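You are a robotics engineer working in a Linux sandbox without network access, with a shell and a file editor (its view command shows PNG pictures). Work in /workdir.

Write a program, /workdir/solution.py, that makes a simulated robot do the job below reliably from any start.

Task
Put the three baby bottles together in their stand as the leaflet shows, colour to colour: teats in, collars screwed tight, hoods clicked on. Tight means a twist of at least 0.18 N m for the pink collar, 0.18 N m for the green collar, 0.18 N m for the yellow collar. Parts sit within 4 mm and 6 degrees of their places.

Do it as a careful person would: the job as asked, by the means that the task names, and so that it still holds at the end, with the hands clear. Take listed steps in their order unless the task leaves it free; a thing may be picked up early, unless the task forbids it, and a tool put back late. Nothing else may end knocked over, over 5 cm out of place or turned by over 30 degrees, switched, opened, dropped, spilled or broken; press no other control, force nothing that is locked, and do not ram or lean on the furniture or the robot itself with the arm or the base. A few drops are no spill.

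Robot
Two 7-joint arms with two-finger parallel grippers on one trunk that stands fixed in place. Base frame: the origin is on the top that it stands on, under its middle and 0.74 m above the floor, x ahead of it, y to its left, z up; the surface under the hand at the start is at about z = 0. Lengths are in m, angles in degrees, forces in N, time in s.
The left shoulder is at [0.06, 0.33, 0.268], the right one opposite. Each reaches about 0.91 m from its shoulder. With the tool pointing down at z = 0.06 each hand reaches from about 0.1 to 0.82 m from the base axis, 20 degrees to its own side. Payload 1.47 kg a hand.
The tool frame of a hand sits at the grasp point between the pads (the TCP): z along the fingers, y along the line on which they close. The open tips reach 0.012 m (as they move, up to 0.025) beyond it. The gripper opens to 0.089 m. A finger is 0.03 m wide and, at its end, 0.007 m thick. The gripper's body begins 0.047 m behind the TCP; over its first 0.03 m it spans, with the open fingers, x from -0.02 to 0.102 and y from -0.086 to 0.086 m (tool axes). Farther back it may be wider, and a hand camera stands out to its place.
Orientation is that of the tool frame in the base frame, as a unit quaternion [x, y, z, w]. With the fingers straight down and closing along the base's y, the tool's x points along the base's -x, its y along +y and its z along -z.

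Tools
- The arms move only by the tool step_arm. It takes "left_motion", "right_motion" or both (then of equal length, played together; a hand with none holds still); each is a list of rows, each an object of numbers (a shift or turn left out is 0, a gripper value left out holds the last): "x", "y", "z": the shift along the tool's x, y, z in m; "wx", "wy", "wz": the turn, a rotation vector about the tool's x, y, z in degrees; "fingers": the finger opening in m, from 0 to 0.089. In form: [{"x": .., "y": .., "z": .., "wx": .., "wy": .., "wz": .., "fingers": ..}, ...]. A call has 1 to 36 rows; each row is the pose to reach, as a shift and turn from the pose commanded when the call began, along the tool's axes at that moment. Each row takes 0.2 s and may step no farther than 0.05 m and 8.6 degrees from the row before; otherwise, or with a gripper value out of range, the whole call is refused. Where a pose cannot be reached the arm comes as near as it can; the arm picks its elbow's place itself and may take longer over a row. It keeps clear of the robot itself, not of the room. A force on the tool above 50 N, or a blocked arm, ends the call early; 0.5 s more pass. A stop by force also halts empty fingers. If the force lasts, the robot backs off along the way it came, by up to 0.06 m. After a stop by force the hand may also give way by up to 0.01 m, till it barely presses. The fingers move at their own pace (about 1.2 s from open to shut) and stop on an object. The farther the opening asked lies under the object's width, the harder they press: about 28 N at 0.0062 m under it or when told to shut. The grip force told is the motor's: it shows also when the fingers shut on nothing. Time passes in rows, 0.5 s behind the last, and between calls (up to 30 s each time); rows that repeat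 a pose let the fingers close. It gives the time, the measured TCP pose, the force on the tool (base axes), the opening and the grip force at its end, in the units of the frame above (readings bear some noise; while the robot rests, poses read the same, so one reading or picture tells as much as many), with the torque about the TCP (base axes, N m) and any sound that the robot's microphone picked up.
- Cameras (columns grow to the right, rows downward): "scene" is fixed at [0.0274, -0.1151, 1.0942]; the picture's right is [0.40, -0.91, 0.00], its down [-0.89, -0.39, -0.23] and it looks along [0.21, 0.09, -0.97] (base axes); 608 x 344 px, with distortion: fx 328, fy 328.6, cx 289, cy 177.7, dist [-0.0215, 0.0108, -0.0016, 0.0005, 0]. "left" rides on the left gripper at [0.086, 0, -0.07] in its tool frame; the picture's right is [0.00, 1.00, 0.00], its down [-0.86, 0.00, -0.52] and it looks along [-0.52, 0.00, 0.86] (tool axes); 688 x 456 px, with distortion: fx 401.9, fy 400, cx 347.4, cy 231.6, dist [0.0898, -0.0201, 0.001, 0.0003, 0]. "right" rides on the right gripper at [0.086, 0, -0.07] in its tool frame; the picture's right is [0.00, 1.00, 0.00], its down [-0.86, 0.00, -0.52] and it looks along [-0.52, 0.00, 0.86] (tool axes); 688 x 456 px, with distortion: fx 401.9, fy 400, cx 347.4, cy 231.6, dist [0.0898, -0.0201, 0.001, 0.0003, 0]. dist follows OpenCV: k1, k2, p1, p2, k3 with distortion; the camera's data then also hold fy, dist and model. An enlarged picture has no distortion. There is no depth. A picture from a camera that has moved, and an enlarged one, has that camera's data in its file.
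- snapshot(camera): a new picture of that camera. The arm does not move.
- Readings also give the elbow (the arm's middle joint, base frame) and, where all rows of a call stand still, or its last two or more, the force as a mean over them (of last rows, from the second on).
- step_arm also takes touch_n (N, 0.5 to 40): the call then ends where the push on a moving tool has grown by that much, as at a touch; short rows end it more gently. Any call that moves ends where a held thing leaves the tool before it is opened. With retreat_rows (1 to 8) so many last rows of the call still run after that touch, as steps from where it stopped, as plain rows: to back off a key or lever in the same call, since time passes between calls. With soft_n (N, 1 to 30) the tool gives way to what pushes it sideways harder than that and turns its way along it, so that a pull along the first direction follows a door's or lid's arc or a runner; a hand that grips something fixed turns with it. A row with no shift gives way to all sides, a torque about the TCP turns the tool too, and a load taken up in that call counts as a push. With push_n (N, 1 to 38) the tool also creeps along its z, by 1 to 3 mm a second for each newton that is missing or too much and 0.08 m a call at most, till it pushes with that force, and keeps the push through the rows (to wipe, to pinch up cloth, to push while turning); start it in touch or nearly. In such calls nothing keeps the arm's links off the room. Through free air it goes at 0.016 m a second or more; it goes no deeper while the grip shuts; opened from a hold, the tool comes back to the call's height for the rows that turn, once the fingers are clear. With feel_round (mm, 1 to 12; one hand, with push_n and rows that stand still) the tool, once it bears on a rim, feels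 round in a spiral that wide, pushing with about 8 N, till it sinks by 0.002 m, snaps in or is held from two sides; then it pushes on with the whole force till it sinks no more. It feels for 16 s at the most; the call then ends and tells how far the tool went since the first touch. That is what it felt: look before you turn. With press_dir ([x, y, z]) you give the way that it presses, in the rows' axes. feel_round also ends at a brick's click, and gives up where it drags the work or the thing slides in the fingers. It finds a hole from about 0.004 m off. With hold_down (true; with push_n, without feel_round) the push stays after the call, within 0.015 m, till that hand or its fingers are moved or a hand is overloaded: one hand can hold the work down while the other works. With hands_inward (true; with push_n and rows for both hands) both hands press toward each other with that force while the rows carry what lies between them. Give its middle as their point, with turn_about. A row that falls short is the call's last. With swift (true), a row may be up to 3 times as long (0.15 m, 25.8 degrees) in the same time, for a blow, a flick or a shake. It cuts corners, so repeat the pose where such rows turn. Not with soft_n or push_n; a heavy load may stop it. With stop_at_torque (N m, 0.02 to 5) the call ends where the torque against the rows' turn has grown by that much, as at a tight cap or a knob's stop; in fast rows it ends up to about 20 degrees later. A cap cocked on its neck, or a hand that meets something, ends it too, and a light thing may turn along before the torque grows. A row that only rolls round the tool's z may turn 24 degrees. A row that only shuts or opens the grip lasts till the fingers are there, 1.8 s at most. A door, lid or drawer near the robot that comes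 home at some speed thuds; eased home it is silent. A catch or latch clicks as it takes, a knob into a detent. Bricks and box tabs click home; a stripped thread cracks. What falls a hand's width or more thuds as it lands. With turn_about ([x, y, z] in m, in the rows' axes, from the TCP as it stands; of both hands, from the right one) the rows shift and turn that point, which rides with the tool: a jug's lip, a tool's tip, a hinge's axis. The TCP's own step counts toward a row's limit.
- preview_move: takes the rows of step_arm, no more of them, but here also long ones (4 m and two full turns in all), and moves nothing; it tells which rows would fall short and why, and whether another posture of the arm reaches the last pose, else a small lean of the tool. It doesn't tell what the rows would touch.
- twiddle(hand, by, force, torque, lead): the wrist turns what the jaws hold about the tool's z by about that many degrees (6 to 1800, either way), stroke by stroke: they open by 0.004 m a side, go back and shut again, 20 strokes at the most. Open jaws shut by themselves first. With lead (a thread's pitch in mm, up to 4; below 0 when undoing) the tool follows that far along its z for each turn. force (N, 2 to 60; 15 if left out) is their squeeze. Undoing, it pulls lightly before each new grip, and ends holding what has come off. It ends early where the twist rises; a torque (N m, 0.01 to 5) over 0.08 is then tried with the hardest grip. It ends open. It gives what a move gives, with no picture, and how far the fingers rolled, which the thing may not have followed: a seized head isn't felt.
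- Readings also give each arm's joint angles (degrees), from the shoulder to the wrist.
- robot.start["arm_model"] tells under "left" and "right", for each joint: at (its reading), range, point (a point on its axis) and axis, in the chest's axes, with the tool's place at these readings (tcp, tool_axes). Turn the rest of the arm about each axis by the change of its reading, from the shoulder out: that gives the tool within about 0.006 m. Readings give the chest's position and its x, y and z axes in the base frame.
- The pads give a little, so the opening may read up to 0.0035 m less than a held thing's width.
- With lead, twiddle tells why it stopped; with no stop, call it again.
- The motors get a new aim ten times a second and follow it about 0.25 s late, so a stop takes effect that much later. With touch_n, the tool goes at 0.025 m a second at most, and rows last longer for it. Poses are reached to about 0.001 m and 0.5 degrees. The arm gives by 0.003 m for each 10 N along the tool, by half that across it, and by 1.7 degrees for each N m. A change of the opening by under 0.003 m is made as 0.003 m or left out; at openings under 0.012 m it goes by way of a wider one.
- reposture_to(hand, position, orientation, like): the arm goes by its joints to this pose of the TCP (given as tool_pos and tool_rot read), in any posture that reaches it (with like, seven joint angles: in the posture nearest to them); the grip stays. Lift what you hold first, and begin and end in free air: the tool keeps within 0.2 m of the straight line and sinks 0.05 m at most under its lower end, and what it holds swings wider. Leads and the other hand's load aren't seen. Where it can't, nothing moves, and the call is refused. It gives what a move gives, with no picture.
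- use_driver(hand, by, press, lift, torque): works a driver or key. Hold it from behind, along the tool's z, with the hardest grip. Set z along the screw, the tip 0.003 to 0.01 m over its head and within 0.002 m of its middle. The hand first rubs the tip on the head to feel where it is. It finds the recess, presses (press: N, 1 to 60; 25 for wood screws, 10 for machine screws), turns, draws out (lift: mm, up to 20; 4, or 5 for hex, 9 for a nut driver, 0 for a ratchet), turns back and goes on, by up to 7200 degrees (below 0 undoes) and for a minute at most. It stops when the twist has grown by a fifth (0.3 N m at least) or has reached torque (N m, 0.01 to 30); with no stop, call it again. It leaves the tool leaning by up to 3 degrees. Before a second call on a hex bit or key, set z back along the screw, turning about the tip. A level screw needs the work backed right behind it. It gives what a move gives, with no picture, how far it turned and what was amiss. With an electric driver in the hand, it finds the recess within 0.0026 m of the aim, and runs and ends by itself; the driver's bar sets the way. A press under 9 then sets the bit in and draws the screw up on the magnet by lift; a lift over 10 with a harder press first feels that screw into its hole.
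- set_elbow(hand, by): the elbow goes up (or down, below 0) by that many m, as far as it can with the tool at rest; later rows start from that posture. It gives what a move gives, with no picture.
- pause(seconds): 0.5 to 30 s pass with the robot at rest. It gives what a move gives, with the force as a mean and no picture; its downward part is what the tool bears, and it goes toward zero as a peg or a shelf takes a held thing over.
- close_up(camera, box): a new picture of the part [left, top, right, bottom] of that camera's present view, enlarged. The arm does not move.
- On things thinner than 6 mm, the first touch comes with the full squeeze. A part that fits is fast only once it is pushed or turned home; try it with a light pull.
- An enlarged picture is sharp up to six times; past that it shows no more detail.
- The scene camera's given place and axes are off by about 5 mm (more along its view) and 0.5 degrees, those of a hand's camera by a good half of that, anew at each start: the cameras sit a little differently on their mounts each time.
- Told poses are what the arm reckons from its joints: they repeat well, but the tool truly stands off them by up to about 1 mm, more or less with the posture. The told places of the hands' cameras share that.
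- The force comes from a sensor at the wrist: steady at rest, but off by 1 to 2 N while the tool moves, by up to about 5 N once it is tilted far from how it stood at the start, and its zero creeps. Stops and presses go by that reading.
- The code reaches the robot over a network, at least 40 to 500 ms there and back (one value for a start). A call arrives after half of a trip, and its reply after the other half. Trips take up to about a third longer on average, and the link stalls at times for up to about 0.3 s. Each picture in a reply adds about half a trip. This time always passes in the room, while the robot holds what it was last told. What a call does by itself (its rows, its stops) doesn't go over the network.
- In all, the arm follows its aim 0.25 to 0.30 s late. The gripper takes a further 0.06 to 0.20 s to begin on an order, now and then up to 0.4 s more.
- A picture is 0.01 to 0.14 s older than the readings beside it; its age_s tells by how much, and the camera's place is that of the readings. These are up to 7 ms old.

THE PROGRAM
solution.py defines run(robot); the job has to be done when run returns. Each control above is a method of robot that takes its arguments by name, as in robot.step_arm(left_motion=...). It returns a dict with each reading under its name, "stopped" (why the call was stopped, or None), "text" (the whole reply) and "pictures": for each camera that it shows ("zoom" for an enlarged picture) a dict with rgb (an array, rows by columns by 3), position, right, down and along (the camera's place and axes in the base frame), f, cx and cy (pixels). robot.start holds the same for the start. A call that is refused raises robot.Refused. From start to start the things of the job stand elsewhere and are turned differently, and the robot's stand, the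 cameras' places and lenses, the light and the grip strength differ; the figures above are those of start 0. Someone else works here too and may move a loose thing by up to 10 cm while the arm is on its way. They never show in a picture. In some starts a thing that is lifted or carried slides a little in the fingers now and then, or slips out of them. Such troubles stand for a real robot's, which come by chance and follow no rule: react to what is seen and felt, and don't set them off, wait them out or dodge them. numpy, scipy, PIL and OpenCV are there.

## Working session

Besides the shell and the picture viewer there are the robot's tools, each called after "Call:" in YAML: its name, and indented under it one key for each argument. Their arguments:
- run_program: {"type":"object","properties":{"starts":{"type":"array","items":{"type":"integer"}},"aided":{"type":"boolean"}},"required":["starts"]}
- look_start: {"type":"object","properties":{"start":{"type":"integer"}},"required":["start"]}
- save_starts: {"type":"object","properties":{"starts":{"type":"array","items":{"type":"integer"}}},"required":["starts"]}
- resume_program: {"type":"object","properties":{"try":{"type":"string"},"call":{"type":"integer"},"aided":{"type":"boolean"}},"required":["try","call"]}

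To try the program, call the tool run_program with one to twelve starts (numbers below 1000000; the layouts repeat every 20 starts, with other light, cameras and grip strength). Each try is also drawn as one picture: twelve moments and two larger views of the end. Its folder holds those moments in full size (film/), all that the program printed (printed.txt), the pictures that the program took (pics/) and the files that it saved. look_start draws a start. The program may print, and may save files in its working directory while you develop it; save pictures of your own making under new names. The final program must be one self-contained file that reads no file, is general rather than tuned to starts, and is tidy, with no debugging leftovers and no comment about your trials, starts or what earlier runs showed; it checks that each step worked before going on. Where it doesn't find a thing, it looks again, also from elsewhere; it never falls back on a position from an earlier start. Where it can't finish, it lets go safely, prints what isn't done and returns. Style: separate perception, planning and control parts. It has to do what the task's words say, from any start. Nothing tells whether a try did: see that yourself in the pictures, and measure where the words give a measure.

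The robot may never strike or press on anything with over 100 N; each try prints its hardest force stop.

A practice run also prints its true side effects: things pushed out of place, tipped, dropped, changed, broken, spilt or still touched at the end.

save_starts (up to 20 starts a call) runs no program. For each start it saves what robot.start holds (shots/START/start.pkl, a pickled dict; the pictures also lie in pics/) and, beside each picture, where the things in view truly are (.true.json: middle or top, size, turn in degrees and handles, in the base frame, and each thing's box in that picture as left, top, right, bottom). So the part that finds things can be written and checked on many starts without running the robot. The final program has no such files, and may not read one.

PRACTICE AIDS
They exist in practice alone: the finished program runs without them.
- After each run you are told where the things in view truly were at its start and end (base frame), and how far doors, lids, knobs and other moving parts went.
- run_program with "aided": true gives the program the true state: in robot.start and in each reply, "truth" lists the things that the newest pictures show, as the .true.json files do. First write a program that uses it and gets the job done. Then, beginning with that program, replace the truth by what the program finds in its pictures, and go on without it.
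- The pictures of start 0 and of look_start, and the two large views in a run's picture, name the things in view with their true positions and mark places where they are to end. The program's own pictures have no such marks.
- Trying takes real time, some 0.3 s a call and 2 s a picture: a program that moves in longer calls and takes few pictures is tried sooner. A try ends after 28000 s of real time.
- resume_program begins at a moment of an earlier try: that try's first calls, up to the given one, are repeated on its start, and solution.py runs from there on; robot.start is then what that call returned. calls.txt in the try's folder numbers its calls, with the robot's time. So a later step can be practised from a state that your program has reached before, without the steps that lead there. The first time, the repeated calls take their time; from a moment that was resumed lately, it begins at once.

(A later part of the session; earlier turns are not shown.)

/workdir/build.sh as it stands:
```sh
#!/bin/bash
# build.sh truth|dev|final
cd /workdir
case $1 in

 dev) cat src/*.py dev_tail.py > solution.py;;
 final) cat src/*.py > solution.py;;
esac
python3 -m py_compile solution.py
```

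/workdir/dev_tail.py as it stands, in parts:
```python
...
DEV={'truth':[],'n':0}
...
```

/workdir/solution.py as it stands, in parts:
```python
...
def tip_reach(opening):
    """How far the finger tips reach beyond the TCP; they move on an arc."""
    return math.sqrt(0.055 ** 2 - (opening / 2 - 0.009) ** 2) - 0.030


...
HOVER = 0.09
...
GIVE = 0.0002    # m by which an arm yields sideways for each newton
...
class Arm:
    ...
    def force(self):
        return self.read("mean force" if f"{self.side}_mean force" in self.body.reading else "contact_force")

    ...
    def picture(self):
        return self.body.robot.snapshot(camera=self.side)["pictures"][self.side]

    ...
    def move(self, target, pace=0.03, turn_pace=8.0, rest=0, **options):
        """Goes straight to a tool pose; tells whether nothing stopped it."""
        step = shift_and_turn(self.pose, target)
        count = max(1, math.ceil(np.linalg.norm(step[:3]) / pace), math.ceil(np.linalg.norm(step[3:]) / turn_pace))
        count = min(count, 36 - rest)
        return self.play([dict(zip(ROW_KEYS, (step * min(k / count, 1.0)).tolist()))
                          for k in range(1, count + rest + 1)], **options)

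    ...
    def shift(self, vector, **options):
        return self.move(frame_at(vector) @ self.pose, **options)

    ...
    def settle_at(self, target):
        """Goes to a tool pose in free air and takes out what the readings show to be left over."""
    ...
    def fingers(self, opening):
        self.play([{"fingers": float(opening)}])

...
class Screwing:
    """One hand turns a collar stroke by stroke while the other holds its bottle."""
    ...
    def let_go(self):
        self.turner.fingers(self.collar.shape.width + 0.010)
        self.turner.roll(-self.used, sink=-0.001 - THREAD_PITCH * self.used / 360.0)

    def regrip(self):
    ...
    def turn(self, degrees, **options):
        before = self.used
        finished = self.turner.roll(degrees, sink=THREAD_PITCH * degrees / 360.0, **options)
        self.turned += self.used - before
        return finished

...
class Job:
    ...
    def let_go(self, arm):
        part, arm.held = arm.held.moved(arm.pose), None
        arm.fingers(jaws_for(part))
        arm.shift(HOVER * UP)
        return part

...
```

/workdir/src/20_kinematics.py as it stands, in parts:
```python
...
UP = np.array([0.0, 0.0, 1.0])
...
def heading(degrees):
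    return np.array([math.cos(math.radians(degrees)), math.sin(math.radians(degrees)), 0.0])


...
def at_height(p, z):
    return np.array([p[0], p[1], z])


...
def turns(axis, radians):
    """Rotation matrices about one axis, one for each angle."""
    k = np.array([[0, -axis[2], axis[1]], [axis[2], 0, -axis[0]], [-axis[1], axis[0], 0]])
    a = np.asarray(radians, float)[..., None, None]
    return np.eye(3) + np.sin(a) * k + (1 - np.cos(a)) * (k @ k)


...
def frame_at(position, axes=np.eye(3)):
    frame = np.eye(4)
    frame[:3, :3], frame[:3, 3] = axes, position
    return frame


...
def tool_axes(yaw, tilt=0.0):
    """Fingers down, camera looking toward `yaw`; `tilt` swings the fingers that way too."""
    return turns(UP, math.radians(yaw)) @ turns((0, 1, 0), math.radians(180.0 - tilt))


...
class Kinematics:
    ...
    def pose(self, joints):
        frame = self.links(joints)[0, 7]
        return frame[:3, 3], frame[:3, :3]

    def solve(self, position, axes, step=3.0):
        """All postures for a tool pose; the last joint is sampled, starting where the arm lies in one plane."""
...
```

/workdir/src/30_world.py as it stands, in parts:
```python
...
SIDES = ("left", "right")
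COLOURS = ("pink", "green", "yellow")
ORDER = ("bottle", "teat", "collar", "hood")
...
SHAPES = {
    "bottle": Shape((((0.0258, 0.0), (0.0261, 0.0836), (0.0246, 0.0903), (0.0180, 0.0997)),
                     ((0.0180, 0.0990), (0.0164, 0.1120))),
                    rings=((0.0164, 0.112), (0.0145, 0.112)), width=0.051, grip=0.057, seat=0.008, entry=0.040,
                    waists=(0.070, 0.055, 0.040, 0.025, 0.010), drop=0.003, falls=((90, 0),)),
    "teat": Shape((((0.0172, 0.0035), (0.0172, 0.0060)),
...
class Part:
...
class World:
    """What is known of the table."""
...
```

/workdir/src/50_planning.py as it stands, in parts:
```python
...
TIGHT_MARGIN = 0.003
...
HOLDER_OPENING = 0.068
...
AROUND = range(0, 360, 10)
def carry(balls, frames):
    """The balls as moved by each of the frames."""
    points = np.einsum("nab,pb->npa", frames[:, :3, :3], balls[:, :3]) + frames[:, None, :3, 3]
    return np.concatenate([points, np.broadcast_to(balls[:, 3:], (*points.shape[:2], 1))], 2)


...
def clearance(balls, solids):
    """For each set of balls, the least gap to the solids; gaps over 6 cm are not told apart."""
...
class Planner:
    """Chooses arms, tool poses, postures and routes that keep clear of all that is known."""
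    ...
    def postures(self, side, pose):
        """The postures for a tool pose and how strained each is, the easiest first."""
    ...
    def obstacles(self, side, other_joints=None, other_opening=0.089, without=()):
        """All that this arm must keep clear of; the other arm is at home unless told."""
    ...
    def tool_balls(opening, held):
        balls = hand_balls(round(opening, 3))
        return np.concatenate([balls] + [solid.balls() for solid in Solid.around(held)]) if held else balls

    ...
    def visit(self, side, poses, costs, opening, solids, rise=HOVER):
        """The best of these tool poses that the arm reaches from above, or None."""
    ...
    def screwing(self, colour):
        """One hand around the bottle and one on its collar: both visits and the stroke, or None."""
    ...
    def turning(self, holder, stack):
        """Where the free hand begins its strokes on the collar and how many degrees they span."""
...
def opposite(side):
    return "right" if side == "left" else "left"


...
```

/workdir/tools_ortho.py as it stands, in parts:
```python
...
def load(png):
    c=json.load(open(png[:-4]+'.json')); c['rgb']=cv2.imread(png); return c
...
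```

```bash
cd /workdir; cat > t_screw.py <<'EOF'
from t_plan import *
def bare(c,yaw,lf,a=0):
    w=World(); c=np.array([*c,0.])
    for k,col in enumerate(COLOURS):
        f=c+(k-1)*.09*heading(yaw); w.cups[col]=Part('cup',col,f)
        for kind in ORDER[:3]: w.stacks[col].append(Part(kind,col,at_height(f,SHAPES[kind].seat)))
    w.leaflet=frame_at([*lf,0],turns(UP,math.radians(a))); return w
if __name__=='__main__':
  for c,yaw,lf,col in (((.299,-.308),297,(.509,.159),'yellow'),((.372,.219),108,(.594,.047),'yellow'),((.345,-.145),283,(.53,.109),'green'),((.376,-.208),289,(.53,.04),'green'),((.376,-.208),289,(.53,.04),'yellow')):
    w=bare(c,yaw,lf); P=Planner(st,w); stack=w.stacks[col]; axis=at_height(stack[0].foot,0)
    print('==',c,yaw,col,axis, P.screwing(col) is not None)
    for side in SIDES:
        solids=P.obstacles(side,without=stack); o=opposite(side)
        tv=P.visit(o,[frame_at(at_height(axis,.135),tool_axes(y)) for y in AROUND],np.zeros(36),.06,P.obstacles(o,without=stack))
        print(' holder',side,'turner reach',tv is not None)
        for slope in (10,16,22,30,40):
            s=''
            for y in AROUND:
                axes=tool_axes(y,slope-90.); pose=frame_at(axis+.077*UP-.011*axes[:,2],axes)
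                g=clearance(carry(P.tool_balls(HOLDER_OPENING,None),pose[None]),solids)[0]
                if g<TIGHT_MARGIN: s+='.'; continue
                if not len(P.arms[side].solve(pose[:3,3],pose[:3,:3],2.)): s+='r'; continue
                if not len(P.postures(side,pose)[0]): s+='p'; continue
                h=P.visit(side,[pose],[0.],HOLDER_OPENING,solids,rise=.11)
                if not h: s+='v'; continue
                t,k=P.turning(h,stack); s+='#' if t else 't'
            print('   ',slope,s)
EOF
OMP_NUM_THREADS=1 python3 t_screw.py; python3 - <<'EOF'
import pickle
L=pickle.load(open('/workdir/tmp/layouts.pkl','rb'))
for s in range(20):
    print(s,[(t['name'][:7],t['centre'][:2],t['yaw']) for t in L[s] if t['name'] in('bottle stand','leaflet')])
EOF
```

```text
== (0.299, -0.308) 297 yellow [ 0.34  -0.388  0.   ] False
 holder left turner reach True
    10 rrrrr................rrr.......rrrrr
    16 rrrrr................rrr.......rrrrr
    22 rrrrr................rrrr.....rrrrrr
    30 rrrr.................rrrr.....rrrrrr
    40 rrrr.................rrrrrrrrrrrrrrr
 holder right turner reach False
    10 ttttt...............vvvt.......vtttt
    16 ttttt...............vvtt.......vtttt
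    22 ttttt...............vvttt.....vttttt
    30 tttt................vttvt.....tttttt
    40 tttt.................ttttttttttttttt
== (0.372, 0.219) 108 yellow [0.344 0.305 0.   ] False
 holder left turner reach False
    10 .tttttttttttvvvv....vv..............
    16 .tttttttttttttvv....vv..............
    22 .tttttttttttttvv....vv..............
    30 .ttttttttttvvtvv....v...............
    40 ..tttttttvttttvp....p...............
 holder right turner reach True
    10 .rrrrrrrrrrrrrr......v..............
    16 .rrrrrrrrrrrrrr......v..............
    22 .rrrrrrrrrrrrrr......v..............
    30 .rrrrrrrrrrrrrr.....................
    40 ..rrrrrrrrrrrrr.....................
== (0.345, -0.145) 283 green [ 0.345 -0.145  0.   ] False
 holder left turner reach True
    10 ..................v.................
    16 ..................v.................
    22 rtt...............v.................
    30 .tt.................................
    40 .t.................t................
 holder right turner reach True
    10 ..................vv................
    16 ..................vv................
    22 ttt...............vvv...............
    30 .tt................vv...............
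    40 .t.................v................
== (0.376, -0.208) 289 green [ 0.376 -0.208  0.   ] False
 holder left turner reach True
    10 ....................................
    16 ....................................
    22 ...t................................
    30 .rt.................................
    40 ..t.................................
 holder right turner reach True
    10 ....................................
    16 ....................................
    22 ...t................................
    30 .tt................v................
    40 ..t.................p...............
== (0.376, -0.208) 289 yellow [ 0.405 -0.293  0.   ] False
 holder left turner reach True
    10 rr....................rrrrrrrrrrrrrr
    16 rr....................rrrrrrrrrrrrrr
    22 rr....................rrrrrrrrrrrrrr
    30 rrr..................rrrrrrrrrrrrrrr
    40 rrr..................rrrrrrrrrrrrrrr
 holder right turner reach False
    10 tt..................vvvvtttttttttttt
    16 tt..................vvtttttttttttttt
    22 tt..................vvtttttttttttttt
    30 ttt................vvvtttttttttttttt
    40 ttt.................vttttvvttttttttt
0 [('bottle ', [0.382, -0.042], -91.0), ('leaflet', [0.711, -0.004], -89.0)]
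1 [('bottle ', [0.413, -0.158], -90.0), ('leaflet', [0.688, -0.206], -82.0)]
2 [('bottle ', [0.37, 0.158], -27.0), ('leaflet', [0.635, 0.161], -92.0)]
3 [('bottle ', [0.365, 0.131], -90.0), ('leaflet', [0.646, 0.077], -99.0)]
4 [('bottle ', [0.403, 0.089], -80.0), ('leaflet', [0.732, 0.078], -93.0)]
5 [('bottle ', [0.444, 0.024], -8.0)]
6 [('bottle ', [0.37, 0.0], -90.0), ('leaflet', [0.646, -0.07], -90.0)]
7 [('bottle ', [0.408, 0.152], -91.0), ('leaflet', [0.739, 0.094], -88.0)]
8 [('bottle ', [0.458, 0.05], 108.0), ('leaflet', [0.72, -0.102], -85.0)]
9 [('bottle ', [0.463, -0.09], 61.0), ('leaflet', [0.722, -0.105], -90.0)]
10 [('bottle ', [0.459, 0.079], -174.0), ('leaflet', [0.753, 0.154], -90.0)]
11 [('bottle ', [0.478, -0.144], -180.0), ('leaflet', [0.742, -0.052], -89.0)]
12 [('bottle ', [0.409, 0.18], 8.0), ('leaflet', [0.67, -0.017], -92.0)]
13 [('bottle ', [0.474, -0.312], 85.0), ('leaflet', [0.692, 0.007], -87.0)]
14 [('bottle ', [0.428, -0.033], -98.0), ('leaflet', [0.728, 0.023], -89.0)]
15 [('bottle ', [0.37, 0.1], -90.0), ('leaflet', [0.656, 0.076], -84.0)]
16 [('bottle ', [0.368, -0.018], 83.0), ('leaflet', [0.588, -0.003], -85.0)]
17 [('bottle ', [0.362, -0.271], -167.0), ('leaflet', [0.718, -0.16], -91.0)]
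18 [('bottle ', [0.474, -0.029], -178.0), ('leaflet', [0.73, -0.015], -91.0)]
19 [('bottle ', [0.219, -0.01], -160.0), ('leaflet', [0.699, 0.06], -91.0)]
```

```bash
cd /workdir; cat exp_hold.py | head -60; echo ......; cat exp_world.py; grep -n "fasten/screw\|EYE locate_top pink collar" runs/044_start1000/trace.txt | head -5; sed -n 200,216p runs/044_start1000/calls.txt; sed -n 300,375p runs/044_start1000/trace.txt | cut -c1-190
```

```text
def _run(robot):
    global stretches
    job=Job(robot); world_from_run(job,RUN,CALL,LEAF); P=job.planner; new=stretches; res=[]
    for side in SIDES: job.park(side)
    opts=[]
    for colour in COLOURS:
        stack=job.world.stacks[colour]; axis=at_height(stack[0].foot,0)
        for side in SIDES:
            solids=P.obstacles(side,without=stack); o=[]
            for slope,sector in itertools.product((10,22),range(0,360,30)):
                poses=[frame_at(axis+0.077*UP-0.011*a[:,2],a) for a in [tool_axes(y,slope-90.) for y in range(sector,sector+30,10)]]
                h=P.visit(side,poses,[slope/20.]*3,HOLDER_OPENING,solids,rise=0.11)
                if h: o.append(h)
            opts+=sorted(o,key=lambda h:h.cost)[:3]
    for h in opts:
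        arm=job.arms[h.side]; K=P.arms[h.side]; el=lambda q:(K.links(q)[0,3]@np.r_[K.elbow,1])[:3]; out=[]
        for stretches in (lambda p:[p], new):
            try:
                job.go_above(h); out.append('%.2f/%3.0f'%(np.linalg.norm(el(arm.joints)-el(h.above)),np.abs(arm.joints-h.above).max()))
            except Mishap as e: out.append('blocked')
            try: job.park(h.side)
            except Mishap as e: out.append('parkblocked')
            out.append('p%.0f'%np.abs(arm.joints-P.homes[h.side]).max())
        print(h.side[0],h.above.round().astype(int),'%.1f'%h.cost,*out)
RUN,CALL,LEAF='040_start40',216,frame_at((0.711-.096,-0.004,0),turns(UP,math.radians(1)))
......

def world_from_run(job,run,call,leaflet):
    P=[p for p in _pickle.load(open(f'/workdir/runs/{run}/pics.pkl','rb')) if p['n']<=call]; T={}; w=job.world
    for p in P:
        for t in p['truth']: T[t['name']]=t
    s=T['bottle stand']; w.cups={c:Part('cup',c,at_height(s['centre'],0)+(k-1)*.09*heading(s['yaw'])) for k,c in enumerate(COLOURS)}
    w.leaflet=leaflet
    for kind in ORDER:
        for c in COLOURS:
            if kind=='teat': w.stacks[c].append(Part('teat','beige',w.seat('teat',c))); continue
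            t=T[f'{c} baby bottle' if kind=='bottle' else f'{c} {kind}']; p=Part(kind,c,at_height(t['centre'],t['foot_top_z'][0]))
            (w.stacks[c] if flat_distance(p.foot,w.cups[c].foot)<.01 else w.loose).append(p)
295:   EYE locate_top pink collar 0.0003899611119478414  score 0.83  err [0.4 0.3] z 0.1130/0.113 tilt 0
298:217 fasten/screw/fingers l [0.3217, 0.4794, 0.3817] y-150 F [-0.15, 0.4, -0.06] T 0.0 o 0.0675 0.1    
308:224 fasten/screw/fingers l [0.3188, 0.4792, 0.3807] y-150 F [0.04, 0.19, -0.08] T 0.01 o 0.0675 0.0    
312:227 fasten/screw/settle_at/move l [0.3937, 0.0544, 0.1691] y30 F [0.0, 0.6, 0.6] T 0.08 o 0.0675 0.2    
313:228 fasten/screw/move l [0.3946, 0.0552, 0.0784] y30 F [0.4, 0.2, 0.3] T 0.02 o 0.0675 0.0    
200 369.3 s step_arm
201 369.6 s snapshot
202 371.9 s step_arm
203 378.0 s step_arm
204 379.5 s reposture_to
205 380.8 s reposture_to
206 381.1 s snapshot
207 383.0 s step_arm
208 384.2 s step_arm
209 385.4 s step_arm
210 386.7 s pause
211 389.2 s step_arm
212 390.9 s step_arm
213 392.3 s step_arm
214 393.9 s step_arm
215 394.2 s snapshot
216 403.8 s step_arm
   TRAVEL [  2. -36. -20. 121. -12.  93.  14.] goal [-45.  72.  73. 173.  -9. -75. -72.] got [   9.  -22.   28.  170.  160.   55. -160.] elbow off 0.414
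   MISHAP ('the left wrist has come out flipped over',)
219 clear_hands/shift/move r [0.3202, -0.4805, 0.3791] y150 F [-0.12, 0.09, -0.25] T -0.02 o 0.0643 0.1    
220 clear_hands/fingers r [0.3202, -0.4805, 0.3791] y150 F [-0.12, 0.06, -0.23] T -0.02 o 0.0883 0.1    
221 clear_hands/shift/move l [0.378, 0.0578, 0.2605] y130 F [0.4, -0.2, 0.0] T -0.04 o 0.0675 0.0    
222 clear_hands/fingers l [0.3782, 0.0577, 0.2606] y130 F [0.34, -0.06, -0.01] T -0.05 o 0.0883 0.1    
223 park/_tr/travel/sweep l [0.3185, 0.48, 0.3809] y-150 F [0.0, 0.3, 0.0] T 0.01 o 0.0883 0.1    
   TRAVEL [  14.  -38.   25.  167.  152.   40. -144.] goal [-30. -33.  -0. 122.  -0.  91.   0.] got [-29. -34.  -1. 122.  -0.  91.   0.] elbow off 0.003
224 fasten/screw/fingers l [0.3188, 0.4792, 0.3807] y-150 F [0.04, 0.19, -0.08] T 0.01 o 0.0675 0.0    
225 go_above/_tr/travel/sweep l [0.4056, 0.1183, 0.3624] y48 F [-0.2, 0.4, 1.0] T 0.08 o 0.0675 0.1    
226 go_above/_tr/travel/sweep l [0.3935, 0.0554, 0.1883] y30 F [0.0, 0.0, 0.0] T 0.03 o 0.0675 0.1    
   TRAVEL [-29. -33.  -1. 122.  -0.  92.   0.] goal [  11.   38.    3.   94.   47.  113. -145.] got [   3.   39.   13.   95.   44.  110. -142.] elbow off 0.022
227 fasten/screw/settle_at/move l [0.3937, 0.0544, 0.1691] y30 F [0.0, 0.6, 0.6] T 0.08 o 0.0675 0.2    
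228 fasten/screw/move l [0.3946, 0.0552, 0.0784] y30 F [0.4, 0.2, 0.3] T 0.02 o 0.0675 0.0    
229 fasten/screw/settle_at/move l [0.3935, 0.0544, 0.0792] y30 F [-0.1, 0.2, 0.6] T 0.05 o 0.0675 0.2    
230 fasten/screw/fingers l [0.3936, 0.0546, 0.0791] y30 F [-0.05, 0.3, 0.66] T 0.07 o 0.0496 25.6    
231 fasten/screw/fingers r [0.3202, -0.4805, 0.379] y150 F [-0.12, 0.14, -0.17] T -0.02 o 0.0595 0.0    
232 go_above/_tr/travel/sweep r [0.4674, -0.1916, 0.2934] y-55 F [0.1, 0.3, -0.7] T -0.03 o 0.0595 0.1    
233 go_above/_tr/travel/sweep r [0.3854, 0.0481, 0.2237] y50 F [-0.2, 0.1, -0.4] T -0.02 o 0.0595 0.1    
   TRAVEL [  4. -37. -22. 122. -13.  93.  15.] goal [  -5.   11.   58.  111.  -10.   64. -173.] got [   3.    9.   49.  111.   -8.   64. -175.] elbow off 0.011
234 fasten/screw/view/picture snapshot
   EYE locate_top pink collar 0.0010265777420587804  score 0.82  err [ 0.4 -0. ] z 0.1130/0.113 tilt 0
235 fasten/screw/settle_at/move r [0.3824, 0.0496, 0.1633] y50 F [-0.1, 0.3, -0.3] T -0.02 o 0.0595 0.0    
236 screw/settle_at/shift/move r [0.3825, 0.0497, 0.1635] y50 F [-0.1, 0.2, -0.1] T -0.02 o 0.0595 0.1    
237 screw/settle_at/shift/move r [0.3831, 0.0486, 0.1635] y50 F [-0.2, 0.2, -0.1] T -0.02 o 0.0595 0.1    
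238 fasten/screw/move r [0.383, 0.0493, 0.1329] y50 F [-0.2, 0.4, -0.2] T -0.01 o 0.0595 0.1    
239 fasten/screw/settle_at/move r [0.3837, 0.0489, 0.1331] y50 F [0.0, 0.4, -0.2] T -0.01 o 0.0595 0.0    
240 tighten/run_down/regrip/fingers r [0.3839, 0.0487, 0.1333] y50 F [0.06, 0.04, 0.02] T -0.01 o 0.0504 26.6    
241 tighten/run_down/shift/move r [0.384, 0.0488, 0.1333] y50 F [-0.4, -0.5, 2.4] T 0.0 o 0.0504 27.0    
242 run_down/turn/roll/move r [0.3841, 0.049, 0.1327] y-20 F [0.0, -1.7, 2.7] T 0.01 o 0.0504 26.7    
243 run_down/regrip/let_go/fingers r [0.3842, 0.0489, 0.1315] y-20 F [-0.15, -0.13, 0.6] T -0.02 o 0.0605 0.1    
244 regrip/let_go/roll/move r [0.3836, 0.0491, 0.1322] y50 F [-0.1, 0.2, -0.2] T -0.03 o 0.0605 0.0    
245 tighten/run_down/regrip/fingers r [0.3839, 0.0491, 0.1332] y50 F [0.1, 0.05, -0.01] T -0.01 o 0.0496 26.7    
246 tighten/run_down/shift/move r [0.384, 0.0492, 0.1332] y50 F [-0.3, -0.4, 2.3] T -0.01 o 0.0496 27.0    
247 run_down/turn/roll/move r [0.3845, 0.0494, 0.1328] y-21 F [-0.3, -1.9, 3.2] T 0.01 o 0.0496 26.5    
248 run_down/regrip/let_go/fingers r [0.3843, 0.0492, 0.1311] y-21 F [-0.21, -0.64, 1.27] T -0.01 o 0.0605 0.0    
249 regrip/let_go/roll/move r [0.3839, 0.0487, 0.1324] y50 F [-0.2, 0.2, -0.1] T -0.01 o 0.0605 0.0    
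250 tighten/run_down/regrip/fingers r [0.3839, 0.049, 0.1328] y50 F [-0.18, 0.16, 0.08] T -0.01 o 0.0509 27.2    
251 tighten/run_down/shift/move r [0.384, 0.0491, 0.1328] y50 F [-0.7, -0.4, 2.5] T -0.01 o 0.0509 27.5    
252 run_down/turn/roll/move r [0.3842, 0.0489, 0.1322] y-20 F [-0.3, -1.8, 3.1] T 0.01 o 0.0509 27.3    
253 run_down/regrip/let_go/fingers r [0.3836, 0.0497, 0.1314] y-20 F [-0.09, -0.4, 0.86] T -0.01 o 0.06 0.0    
254 regrip/let_go/roll/move r [0.3843, 0.0494, 0.1331] y50 F [-0.2, 0.1, -0.2] T -0.01 o 0.06 0.0    
255 tighten/run_down/regrip/fingers r [0.3842, 0.0496, 0.1333] y50 F [-0.2, 0.13, 0.02] T -0.01 o 0.0509 27.2    
256 tighten/run_down/shift/move r [0.3843, 0.0497, 0.1332] y50 F [-0.6, -0.4, 2.4] T -0.01 o 0.0509 27.2    
257 run_down/turn/roll/move r [0.3847, 0.0484, 0.1326] y-21 F [-0.9, -4.3, 5.0] T -0.04 o 0.0509 27.4    
258 run_down/regrip/let_go/fingers r [0.3846, 0.048, 0.1326] y-20 F [-0.09, -0.06, 0.12] T -0.01 o 0.0595 0.0    
259 regrip/let_go/roll/move r [0.3839, 0.0487, 0.1324] y50 F [-0.3, 0.1, 0.0] T -0.02 o 0.0595 0.1    
260 tighten/run_down/regrip/fingers r [0.3839, 0.0489, 0.1326] y50 F [-0.31, -0.03, 0.27] T -0.03 o 0.0496 27.4    
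261 tighten/run_down/shift/move r [0.384, 0.0491, 0.1326] y50 F [-0.7, -0.6, 1.8] T -0.05 o 0.0496 27.1    
262 run_down/turn/roll/move r [0.3842, 0.0486, 0.1321] y-20 F [-1.7, -3.7, 5.0] T -0.04 o 0.0493 27.1    
263 run_down/regrip/let_go/fingers r [0.384, 0.0482, 0.132] y-20 F [-0.18, -0.12, 0.1] T -0.02 o 0.0595 0.0    
264 regrip/let_go/roll/move r [0.3838, 0.0496, 0.1326] y50 F [-0.2, 0.0, 0.0] T -0.01 o 0.0595 0.1    
265 tighten/run_down/regrip/fingers r [0.3843, 0.0494, 0.1328] y49 F [-0.16, -0.02, 0.19] T -0.05 o 0.0509 27.1    
266 tighten/run_down/shift/move r [0.3845, 0.0496, 0.1326] y49 F [-1.0, -1.1, 2.5] T -0.04 o 0.0509 27.4    
267 run_down/turn/roll/move r [0.3847, 0.0486, 0.132] y-20 F [0.6, -2.2, 2.9] T 0.02 o 0.0509 27.8    
268 run_down/regrip/let_go/fingers r [0.3841, 0.0495, 0.1309] y-20 F [0.01, -0.47, 0.65] T -0.01 o 0.0595 0.1    
269 regrip/let_go/roll/move r [0.3839, 0.0491, 0.1327] y50 F [0.0, -0.2, 0.2] T -0.02 o 0.0595 0.0    
270 tighten/run_down/regrip/fingers r [0.3844, 0.0491, 0.1335] y49 F [-0.12, -0.1, 0.28] T 0.0 o 0.0509 27.5    
271 tighten/run_down/shift/move r [0.3845, 0.0492, 0.1334] y49 F [-1.3, -1.4, 3.2] T 0.01 o 0.0509 26.7    
272 run_down/turn/roll/move r [0.3846, 0.0491, 0.1328] y-20 F [0.8, -1.4, 4.0] T 0.02 o 0.0509 27.4    
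273 run_down/regrip/let_go/fingers r [0.3842, 0.0489, 0.1311] y-20 F [-0.11, -0.8, 1.02] T -0.02 o 0.0595 0.0    
274 regrip/let_go/roll/move r [0.3839, 0.0495, 0.1329] y50 F [0.0, -0.2, -0.1] T -0.02 o 0.0595 0.1    
275 tighten/run_down/regrip/fingers r [0.3842, 0.0489, 0.133] y50 F [-0.13, -0.17, 0.26] T 0.01 o 0.0493 27.2    
276 tighten/run_down/shift/move r [0.3842, 0.049, 0.133] y50 F [-1.3, -1.6, 4.5] T 0.0 o 0.0493 27.1    
277 run_down/turn/roll/move r [0.3842, 0.049, 0.1323] y-21 F [2.3, -0.2, 2.2] T 0.01 o 0.0493 27.2    
278 run_down/regrip/let_go/fingers r [0.3834, 0.0494, 0.1311] y-21 F [0.02, -0.65, 0.95] T -0.02 o 0.0595 0.1    
279 regrip/let_go/roll/move r [0.3832, 0.0494, 0.1327] y50 F [0.0, 0.0, 0.0] T -0.03 o 0.0595 0.0    
280 tighten/run_down/regrip/fingers r [0.3841, 0.049, 0.1327] y50 F [0.18, -0.16, 0.26] T -0.04 o 0.0509 27.5    
281 tighten/run_down/shift/move r [0.3841, 0.0491, 0.1326] y50 F [-1.2, -1.9, 3.7] T 0.01 o 0.0509 27.5    
282 run_down/turn/roll/move r [0.384, 0.0491, 0.1324] y28 F [0.6, 0.5, 0.1] T -0.13 o 0.0509 27.0  stopped in row 5 (right hand): the torque grew by the amount asked; the commanded pose is n
283 tighten/turn/roll/move r [0.3839, 0.0493, 0.1326] y27 F [0.0, -0.1, 1.1] T 0.22 o 0.0509 26.5    
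284 tighten/turn/roll/move r [0.3839, 0.0493, 0.1327] y26 F [0.0, 0.0, 0.5] T 0.42 o 0.0509 27.2    
285 fasten/screw/tighten/rest r [0.384, 0.0493, 0.1327] y26 F [0.03, -0.01, 0.91] T 0.24 o 0.0509 26.8    
286 fasten/screw/tighten/rest r [0.384, 0.0493, 0.1327] y26 F [0.11, 0.05, 0.84] T 0.32 o 0.0509 27.1    
287 fasten/screw/tighten/rest r [0.384, 0.0493, 0.1326] y26 F [0.19, 0.07, 0.84] T 0.17 o 0.0509 26.6    
288 tighten/turn/roll/move r [0.384, 0.0493, 0.1327] y25 F [-0.1, 0.0, 0.3] T 0.39 o 0.0504 26.9    
```

```bash
cd /workdir; cat > exp_one.py <<'EOF'

def _run(robot):
    job=Job(robot); arm=job.arms['right']
    def truth(tag):
        arm.picture(); T={t['name']:t for t in DEV['truth']}
        print(tag,[(n[5:11],T[n]['yaw'],T[n]['centre'],T[n]['tilt']) for n in('pink baby bottle','pink collar','bottle stand') if n in T])
    collar=Part('collar','pink',np.array([.384,.049,.113]))
    pose=frame_at((.3838,.0489,.1331),tool_axes(-100))
    arm.fingers(.06); arm.settle_at(frame_at(.03*UP)@pose); arm.move(pose,pace=.005,touch_n=6.); arm.settle_at(pose)
    s=Screwing(arm,80,collar); truth('start')
    for k,push in enumerate([3]*9+[10,15,20,25,30]):
        s.regrip()
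        tw=[]
        if push>3:
            for _ in range(20):
                if arm.force[2]>push: break
                arm.shift(-.0015*UP,rest=2)
            print('  pressed',arm.force,arm.pose[2,3].round(4))
            for _ in range(8):
                s.turn(3.,rest=3); tw.append((round(s.twist,2),round(arm.force[2])))
            truth('  held')
            arm.shift((s.start[2,3]-.002-arm.pose[2,3])*UP)
        else:
            arm.shift(-.001*UP); s.turn(80,turn_pace=6.); tw=(s.twist,arm.force)
        truth(f'{k} push {push} turned {s.turned:.0f} {tw}')
    s.let_go(); arm.shift(HOVER*UP); truth('end')
EOF
cat src/*.py dev_tail.py exp_one.py > solution.py
```

```text
(no output)
```

Call:
resume_program:
  try: "044_start1000"
  call: 215
  aided: true

```text
start 1000: the program ran to its end; ended at 713 s after 203 calls; force stops 0; side effects: none; picture: runs/045_start1000/film.png
truly, at the start (base frame, m): bottle stand middle [0.382, -0.042, 0.02], turned -91.0 degrees; pink baby bottle middle [0.235, 0.206, 0.056], turned -88.0 degrees; teat middle [0.531, 0.361, 0.019], turned 77.0 degrees; green baby bottle middle [0.379, 0.311, 0.056], turned -175.0 degrees; teat middle [0.442, 0.194, 0.019], turned -152.0 degrees; yellow baby bottle middle [0.556, 0.029, 0.056], turned 120.0 degrees; teat middle [0.332, 0.149, 0.019], turned 33.0 degrees; pink collar middle [0.285, -0.427, 0.009], turned -132.0 degrees; pink hood middle [0.53, -0.126, 0.023], turned 146.0 degrees; green collar middle [0.201, -0.281, 0.009], turned -172.0 degrees; green hood middle [0.216, -0.186, 0.023], turned -163.0 degrees; yellow collar middle [0.248, 0.047, 0.009], turned 124.0 degrees; yellow hood middle [0.318, -0.275, 0.023], turned 10.0 degrees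; leaflet middle [0.711, -0.004, 0.133], turned -89.0 degrees
truly, at the end (base frame, m): bottle stand middle [0.382, -0.041, 0.02], turned -91.0 degrees; pink baby bottle middle [0.382, 0.048, 0.064], turned -74.0 degrees; teat middle [0.382, -0.131, 0.135], turned 18.0 degrees; green baby bottle middle [0.382, -0.041, 0.064], turned 136.0 degrees; teat middle [0.382, -0.041, 0.135], turned 178.0 degrees; yellow baby bottle middle [0.381, -0.131, 0.064], turned 130.0 degrees; teat middle [0.383, 0.049, 0.135], turned 80.0 degrees; pink collar middle [0.382, 0.048, 0.117], turned 176.0 degrees; pink hood middle [0.53, -0.126, 0.023], turned 146.0 degrees; green collar middle [0.201, -0.281, 0.009], turned -172.0 degrees; green hood middle [0.216, -0.186, 0.023], turned -163.0 degrees; yellow collar middle [0.248, 0.047, 0.009], turned 124.0 degrees; yellow hood middle [0.318, -0.275, 0.023], turned 10.0 degrees; leaflet middle [0.711, -0.004, 0.133], turned -89.0 degrees
), 10), (np.float64(0.01), 10), (np.float64(0.03), 10), (np.float64(0.02), 10), (np.float64(0.02), 10)] [('baby b', -71.0, [0.384, 0.05, 0.064], 1), ('collar', -87.0, [0.385, 0.05, 0.118], 1), ('e stan', -91.0, [0.382, -0.042, 0.02], 0)]
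  pressed [-2.03 -3.45 15.37] 0.1334
  held [('baby b', -72.0, [0.385, 0.05, 0.064], 1), ('collar', -111.0, [0.385, 0.051, 0.118], 1), ('e stan', -91.0, [0.382, -0.041, 0.02], 0)]
10 push 15 turned 768 [(np.float64(0.03), 15), (np.float64(0.03), 16), (np.float64(0.03), 16), (np.float64(0.01), 15), (np.float64(0.01), 16), (np.float64(0.02), 15), (np.float64(0.01), 15), (np.float64(0.03), 16)] [('baby b', -72.0, [0.385, 0.05, 0.064], 1), ('collar', -111.0, [0.385, 0.05, 0.118], 1), ('e stan', -91.0, [0.382, -0.041, 0.02], 0)]
  pressed [-2.92 -2.78 21.25] 0.1185
  held [('baby b', -71.0, [0.385, 0.05, 0.064], 0), ('collar', -126.0, [0.385, 0.051, 0.117], 0), ('e stan', -91.0, [0.382, -0.041, 0.02], 0)]
11 push 20 turned 792 [(np.float64(-0.01), 20), (np.float64(0.01), 21), (np.float64(0.01), 20), (np.float64(0.02), 21), (np.float64(0.01), 21), (np.float64(0.02), 20), (np.float64(0.01), 21), (np.float64(0.01), 20)] [('baby b', -71.0, [0.382, 0.048, 0.064], 0), ('collar', -126.0, [0.382, 0.048, 0.118], 0), ('e stan', -91.0, [0.381, -0.041, 0.02], 0)]
  pressed [-6.46 -4.86 26.42] 0.1325
  held [('baby b', -72.0, [0.384, 0.05, 0.064], 1), ('collar', -153.0, [0.385, 0.051, 0.117], 1), ('e stan', -91.0, [0.382, -0.041, 0.02], 0)]
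12 push 25 turned 817 [(np.float64(0.01), 26), (np.float64(0.01), 25), (np.float64(0.02), 25), (np.float64(0.01), 24), (np.float64(0.02), 24), (np.float64(0.02), 24), (np.float64(0.02), 24), (np.float64(0.02), 23)] [('baby b', -72.0, [0.384, 0.05, 0.064], 1), ('collar', -153.0, [0.385, 0.051, 0.117], 1), ('e stan', -91.0, [0.382, -0.041, 0.02], 0)]
  pressed [-4.61 -3.94 27.08] 0.1207
  held [('baby b', -74.0, [0.385, 0.051, 0.064], 0), ('collar', 176.0, [0.385, 0.051, 0.117], 0), ('e stan', -91.0, [0.382, -0.04, 0.02], 0)]
13 push 30 turned 841 [(np.float64(0.01), 26), (np.float64(0.01), 26), (np.float64(0.0), 26), (np.float64(0.0), 25), (np.float64(0.02), 24), (np.float64(0.01), 22), (np.float64(0.02), 22), (np.float64(0.01), 22)] [('baby b', -74.0, [0.382, 0.048, 0.064], 0), ('collar', 176.0, [0.382, 0.048, 0.117], 0), ('e stan', -91.0, [0.382, -0.041, 0.02], 0)]
end [('baby b', -74.0, [0.382, 0.048, 0.064], 0), ('collar', 176.0, [0.382, 0.048, 0.117], 0), ('e stan', -91.0, [0.382, -0.041, 0.02], 0)]
```

```bash
cd /workdir; ./build.sh final; sed 's/np.float64//g' runs/045_start1000/printed.txt | cut -c1-330
```

```text
start [('baby b', -139.0, [0.384, 0.049, 0.064], 0), ('collar', -62.0, [0.384, 0.049, 0.122], 0), ('e stan', -91.0, [0.382, -0.042, 0.02], 0)]
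0 push 3 turned 80 ((0.02), array([-1. , -0.7,  4.2])) [('baby b', -147.0, [0.384, 0.049, 0.064], 0), ('collar', -142.0, [0.384, 0.049, 0.121], 0), ('e stan', -91.0, [0.382, -0.042, 0.02], 0)]
1 push 3 turned 160 ((0.03), array([ 0.5, -0.8,  3.8])) [('baby b', 149.0, [0.383, 0.049, 0.064], 0), ('collar', 138.0, [0.383, 0.049, 0.121], 0), ('e stan', -91.0, [0.382, -0.042, 0.02], 0)]
2 push 3 turned 240 ((0.02), array([ 0.8, -0.7,  2.5])) [('baby b', 94.0, [0.383, 0.049, 0.064], 0), ('collar', 57.0, [0.383, 0.049, 0.121], 0), ('e stan', -91.0, [0.382, -0.042, 0.02], 0)]
3 push 3 turned 320 ((0.01), array([ 0.7, -1.2,  2.7])) [('baby b', 61.0, [0.383, 0.049, 0.064], 0), ('collar', -23.0, [0.383, 0.049, 0.12], 0), ('e stan', -91.0, [0.382, -0.042, 0.02], 0)]
4 push 3 turned 400 ((0.02), array([ 0. , -0.3,  2.5])) [('baby b', 52.0, [0.383, 0.049, 0.064], 0), ('collar', -103.0, [0.384, 0.049, 0.12], 1), ('e stan', -91.0, [0.382, -0.042, 0.02], 0)]
5 push 3 turned 480 ((0.02), array([ 0. , -0.1,  3.3])) [('baby b', 37.0, [0.383, 0.049, 0.064], 0), ('collar', 177.0, [0.383, 0.049, 0.119], 0), ('e stan', -91.0, [0.382, -0.042, 0.02], 0)]
6 push 3 turned 560 ((0.02), array([ 0.2, -0.6,  2.7])) [('baby b', 15.0, [0.383, 0.049, 0.064], 0), ('collar', 97.0, [0.383, 0.049, 0.119], 0), ('e stan', -91.0, [0.382, -0.042, 0.02], 0)]
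7 push 3 turned 640 ((0.02), array([-0.4,  0. ,  2.5])) [('baby b', -20.0, [0.384, 0.049, 0.064], 0), ('collar', 17.0, [0.384, 0.049, 0.118], 0), ('e stan', -91.0, [0.382, -0.042, 0.02], 0)]
8 push 3 turned 721 ((0.03), array([-0.5, -1.3,  3.3])) [('baby b', -70.0, [0.384, 0.049, 0.064], 0), ('collar', -63.0, [0.384, 0.049, 0.118], 0), ('e stan', -91.0, [0.382, -0.042, 0.02], 0)]
  pressed [-1.69 -1.76 10.43] 0.1332
  held [('baby b', -71.0, [0.384, 0.05, 0.064], 1), ('collar', -87.0, [0.384, 0.05, 0.118], 1), ('e stan', -91.0, [0.382, -0.042, 0.02], 0)]
9 push 10 turned 745 [((0.03), 11), ((0.01), 10), ((0.01), 10), ((0.0), 10), ((0.01), 10), ((0.03), 10), ((0.02), 10), ((0.02), 10)] [('baby b', -71.0, [0.384, 0.05, 0.064], 1), ('collar', -87.0, [0.385, 0.05, 0.118], 1), ('e stan', -91.0, [0.382, -0.042, 0.02], 0)]
  pressed [-2.03 -3.45 15.37] 0.1334
  held [('baby b', -72.0, [0.385, 0.05, 0.064], 1), ('collar', -111.0, [0.385, 0.051, 0.118], 1), ('e stan', -91.0, [0.382, -0.041, 0.02], 0)]
10 push 15 turned 768 [((0.03), 15), ((0.03), 16), ((0.03), 16), ((0.01), 15), ((0.01), 16), ((0.02), 15), ((0.01), 15), ((0.03), 16)] [('baby b', -72.0, [0.385, 0.05, 0.064], 1), ('collar', -111.0, [0.385, 0.05, 0.118], 1), ('e stan', -91.0, [0.382, -0.041, 0.02], 0)]
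  pressed [-2.92 -2.78 21.25] 0.1185
  held [('baby b', -71.0, [0.385, 0.05, 0.064], 0), ('collar', -126.0, [0.385, 0.051, 0.117], 0), ('e stan', -91.0, [0.382, -0.041, 0.02], 0)]
11 push 20 turned 792 [((-0.01), 20), ((0.01), 21), ((0.01), 20), ((0.02), 21), ((0.01), 21), ((0.02), 20), ((0.01), 21), ((0.01), 20)] [('baby b', -71.0, [0.382, 0.048, 0.064], 0), ('collar', -126.0, [0.382, 0.048, 0.118], 0), ('e stan', -91.0, [0.381, -0.041, 0.02], 0)]
  pressed [-6.46 -4.86 26.42] 0.1325
  held [('baby b', -72.0, [0.384, 0.05, 0.064], 1), ('collar', -153.0, [0.385, 0.051, 0.117], 1), ('e stan', -91.0, [0.382, -0.041, 0.02], 0)]
12 push 25 turned 817 [((0.01), 26), ((0.01), 25), ((0.02), 25), ((0.01), 24), ((0.02), 24), ((0.02), 24), ((0.02), 24), ((0.02), 23)] [('baby b', -72.0, [0.384, 0.05, 0.064], 1), ('collar', -153.0, [0.385, 0.051, 0.117], 1), ('e stan', -91.0, [0.382, -0.041, 0.02], 0)]
  pressed [-4.61 -3.94 27.08] 0.1207
  held [('baby b', -74.0, [0.385, 0.051, 0.064], 0), ('collar', 176.0, [0.385, 0.051, 0.117], 0), ('e stan', -91.0, [0.382, -0.04, 0.02], 0)]
13 push 30 turned 841 [((0.01), 26), ((0.01), 26), ((0.0), 26), ((0.0), 25), ((0.02), 24), ((0.01), 22), ((0.02), 22), ((0.01), 22)] [('baby b', -74.0, [0.382, 0.048, 0.064], 0), ('collar', 176.0, [0.382, 0.048, 0.117], 0), ('e stan', -91.0, [0.382, -0.041, 0.02], 0)]
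end [('baby b', -74.0, [0.382, 0.048, 0.064], 0), ('collar', 176.0, [0.382, 0.048, 0.117], 0), ('e stan', -91.0, [0.382, -0.041, 0.02], 0)]
```

```bash
cd /workdir; cat > exp_one.py <<'EOF'

def _run(robot):
    job=Job(robot); arm=job.arms['right']
    def truth(tag):
        arm.picture(); T={t['name']:t for t in DEV['truth']}
        print(tag,[(n[5:11],T[n]['yaw'],T[n]['centre'],T[n]['tilt']) for n in('pink baby bottle','pink collar','bottle stand') if n in T])
    collar=Part('collar','pink',np.array([.384,.049,.113]))
    pose=frame_at((.3838,.0489,.1331),tool_axes(-100))
    arm.fingers(.06); arm.settle_at(frame_at(.03*UP)@pose); arm.move(pose,pace=.005,touch_n=6.); arm.settle_at(pose)
    s=Screwing(arm,80,collar); truth('start')
    def press(push):
        spot=arm.pose[:3,3]
        for _ in range(20):
            if arm.force[2]>push: break
            arm.shift(at_height(spot-arm.pose[:3,3]+GIVE*arm.force,0.)-.0015*UP,rest=2)
        print('  pressed',arm.force,arm.pose[2,3].round(4))
    def steps(n,d=1.):
        tw=[]
        for _ in range(n):
            s.turn(d,rest=3); tw.append('%.2f/%.0f'%(s.twist,arm.force[2]))
        return ' '.join(tw)
    for k in range(12):
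        s.regrip(); press(8); ok=s.turn(78,turn_pace=6.,stop_at_torque=.1); truth('%d turned %.0f tw %.2f F %s'%(k,s.turned,s.twist,arm.force))
        if not ok: break
    for push in (10,15):
        s.regrip(); press(push); truth('push %d %s'%(push,steps(8)))
    s.let_go()
    for push in (20,28,35):
        arm.fingers(.052); arm.settle_at(frame_at((.3838,.0489,.1085+.0094+.0015+tip_reach(.042)),tool_axes(-100))); arm.fingers(0.)
        print('opening',arm.opening,arm.force); press(push); truth('ledge %d %s'%(push,steps(10)))
        arm.shift(GIVE*arm.force); print(arm.force)
    arm.fingers(.06); arm.shift(HOVER*UP); truth('end'); print(job.body.heard)
EOF
cat src/*.py dev_tail.py exp_one.py > solution.py
```

```text
(no output)
```

Call:
resume_program:
  try: "044_start1000"
  call: 215
  aided: true

```text
start 1000: the program ran to its end; ended at 807 s after 253 calls; force stops 2, the hardest at 50 N; side effects: none; picture: runs/046_start1000/film.png
truly, at the start (base frame, m): bottle stand middle [0.382, -0.042, 0.02], turned -91.0 degrees; pink baby bottle middle [0.235, 0.206, 0.056], turned -88.0 degrees; teat middle [0.531, 0.361, 0.019], turned 77.0 degrees; green baby bottle middle [0.379, 0.311, 0.056], turned -175.0 degrees; teat middle [0.442, 0.194, 0.019], turned -152.0 degrees; yellow baby bottle middle [0.556, 0.029, 0.056], turned 120.0 degrees; teat middle [0.332, 0.149, 0.019], turned 33.0 degrees; pink collar middle [0.285, -0.427, 0.009], turned -132.0 degrees; pink hood middle [0.53, -0.126, 0.023], turned 146.0 degrees; green collar middle [0.201, -0.281, 0.009], turned -172.0 degrees; green hood middle [0.216, -0.186, 0.023], turned -163.0 degrees; yellow collar middle [0.248, 0.047, 0.009], turned 124.0 degrees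; yellow hood middle [0.318, -0.275, 0.023], turned 10.0 degrees; leaflet middle [0.711, -0.004, 0.133], turned -89.0 degrees
truly, at the end (base frame, m): bottle stand middle [0.382, -0.041, 0.02], turned -91.0 degrees; pink baby bottle middle [0.384, 0.05, 0.064], turned 18.0 degrees; teat middle [0.382, -0.131, 0.135], turned 18.0 degrees; green baby bottle middle [0.383, -0.041, 0.064], turned 135.0 degrees; teat middle [0.383, -0.041, 0.135], turned 178.0 degrees; yellow baby bottle middle [0.381, -0.131, 0.064], turned 130.0 degrees; teat middle [0.385, 0.05, 0.135], turned 167.0 degrees; pink collar middle [0.384, 0.05, 0.117], turned -179.0 degrees; pink hood middle [0.53, -0.126, 0.023], turned 146.0 degrees; green collar middle [0.201, -0.281, 0.009], turned -172.0 degrees; green hood middle [0.216, -0.186, 0.023], turned -163.0 degrees; yellow collar middle [0.248, 0.047, 0.009], turned 124.0 degrees; yellow hood middle [0.318, -0.275, 0.023], turned 10.0 degrees; leaflet middle [0.711, -0.004, 0.133], turned -89.0 degrees
.384, 0.049, 0.117], 0), ('e stan', -91.0, [0.382, -0.042, 0.02], 0)]
  pressed [-1.35 -1.76 10.35] 0.1333
7 turned 623 tw 0.03 F [-0.1 -1.8  7.3] [('baby b', 171.0, [0.384, 0.049, 0.064], 0), ('collar', 34.0, [0.384, 0.049, 0.117], 0), ('e stan', -91.0, [0.382, -0.042, 0.02], 0)]
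  pressed [-0.03 -0.2   8.95] 0.1333
8 turned 701 tw 0.02 F [ 0.6 -0.9  7.6] [('baby b', 152.0, [0.383, 0.049, 0.063], 0), ('collar', -44.0, [0.383, 0.049, 0.116], 0), ('e stan', -91.0, [0.382, -0.042, 0.02], 0)]
  pressed [-1.48 -2.16  8.01] 0.1332
9 turned 779 tw 0.04 F [-0.6 -2.5  7.9] [('baby b', 76.0, [0.384, 0.049, 0.064], 0), ('collar', -121.0, [0.384, 0.049, 0.116], 0), ('e stan', -91.0, [0.382, -0.041, 0.02], 0)]
  pressed [-1.12 -1.77  9.02] 0.1325
10 turned 794 tw -0.01 F [-0.3 -0.7  2.3] [('baby b', 60.0, [0.384, 0.05, 0.064], 0), ('collar', -136.0, [0.384, 0.05, 0.117], 0), ('e stan', -91.0, [0.382, -0.041, 0.02], 0)]
  pressed [-1.07 -1.44 10.28] 0.1319
push 10 0.01/10 0.00/11 -0.01/10 0.00/10 0.00/10 -0.01/9 -0.01/8 0.00/8 [('baby b', 54.0, [0.384, 0.049, 0.064], 0), ('collar', -143.0, [0.384, 0.049, 0.116], 0), ('e stan', -91.0, [0.382, -0.041, 0.02], 0)]
  pressed [-0.72 -0.91 16.72] 0.1311
push 15 0.00/17 -0.02/15 -0.01/15 0.00/15 -0.01/14 -0.01/14 -0.01/14 0.01/14 [('baby b', 47.0, [0.383, 0.049, 0.064], 0), ('collar', -149.0, [0.383, 0.049, 0.116], 0), ('e stan', -91.0, [0.382, -0.041, 0.02], 0)]
opening 0.0424 [-0.39 -0.2   1.36]
  pressed [-1.48 -0.38 20.33] 0.1415
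ledge 20 -0.01/20 0.00/20 -0.01/20 0.00/20 0.00/20 0.02/20 0.01/20 -0.01/20 0.01/20 0.00/20 [('baby b', 39.0, [0.384, 0.049, 0.063], 0), ('collar', -158.0, [0.384, 0.049, 0.116], 0), ('e stan', -91.0, [0.382, -0.041, 0.02], 0)]
[ 0.8  0.5 15.1]
opening 0.0413 [-0.44  0.    0.41]
  pressed [-0.66  0.05 28.15] 0.1415
ledge 28 0.03/28 0.04/28 0.05/28 0.03/28 0.03/28 0.06/31 0.02/29 0.03/29 0.02/29 -0.01/28 [('baby b', 28.0, [0.384, 0.049, 0.064], 0), ('collar', -169.0, [0.384, 0.049, 0.116], 0), ('e stan', -91.0, [0.382, -0.041, 0.02], 0)]
[-0.4  0.1  0.1]
opening 0.0419 [-0.48  0.04  0.46]
  pressed [-1.12 -3.16 37.48] 0.1416
ledge 35 0.06/38 -0.02/37 -0.01/3 -0.02/3 -0.01/3 0.00/3 -0.01/3 -0.01/3 0.00/4 0.00/4 [('baby b', 18.0, [0.384, 0.05, 0.064], 0), ('collar', -179.0, [0.384, 0.051, 0.116], 0), ('e stan', -91.0, [0.382, -0.041, 0.02], 0)]
[-1.   0.1  1.9]
end [('baby b', 18.0, [0.384, 0.05, 0.064], 0), ('collar', -179.0, [0.384, 0.05, 0.117], 0), ('e stan', -91.0, [0.382, -0.041, 0.02], 0)]
[]
```

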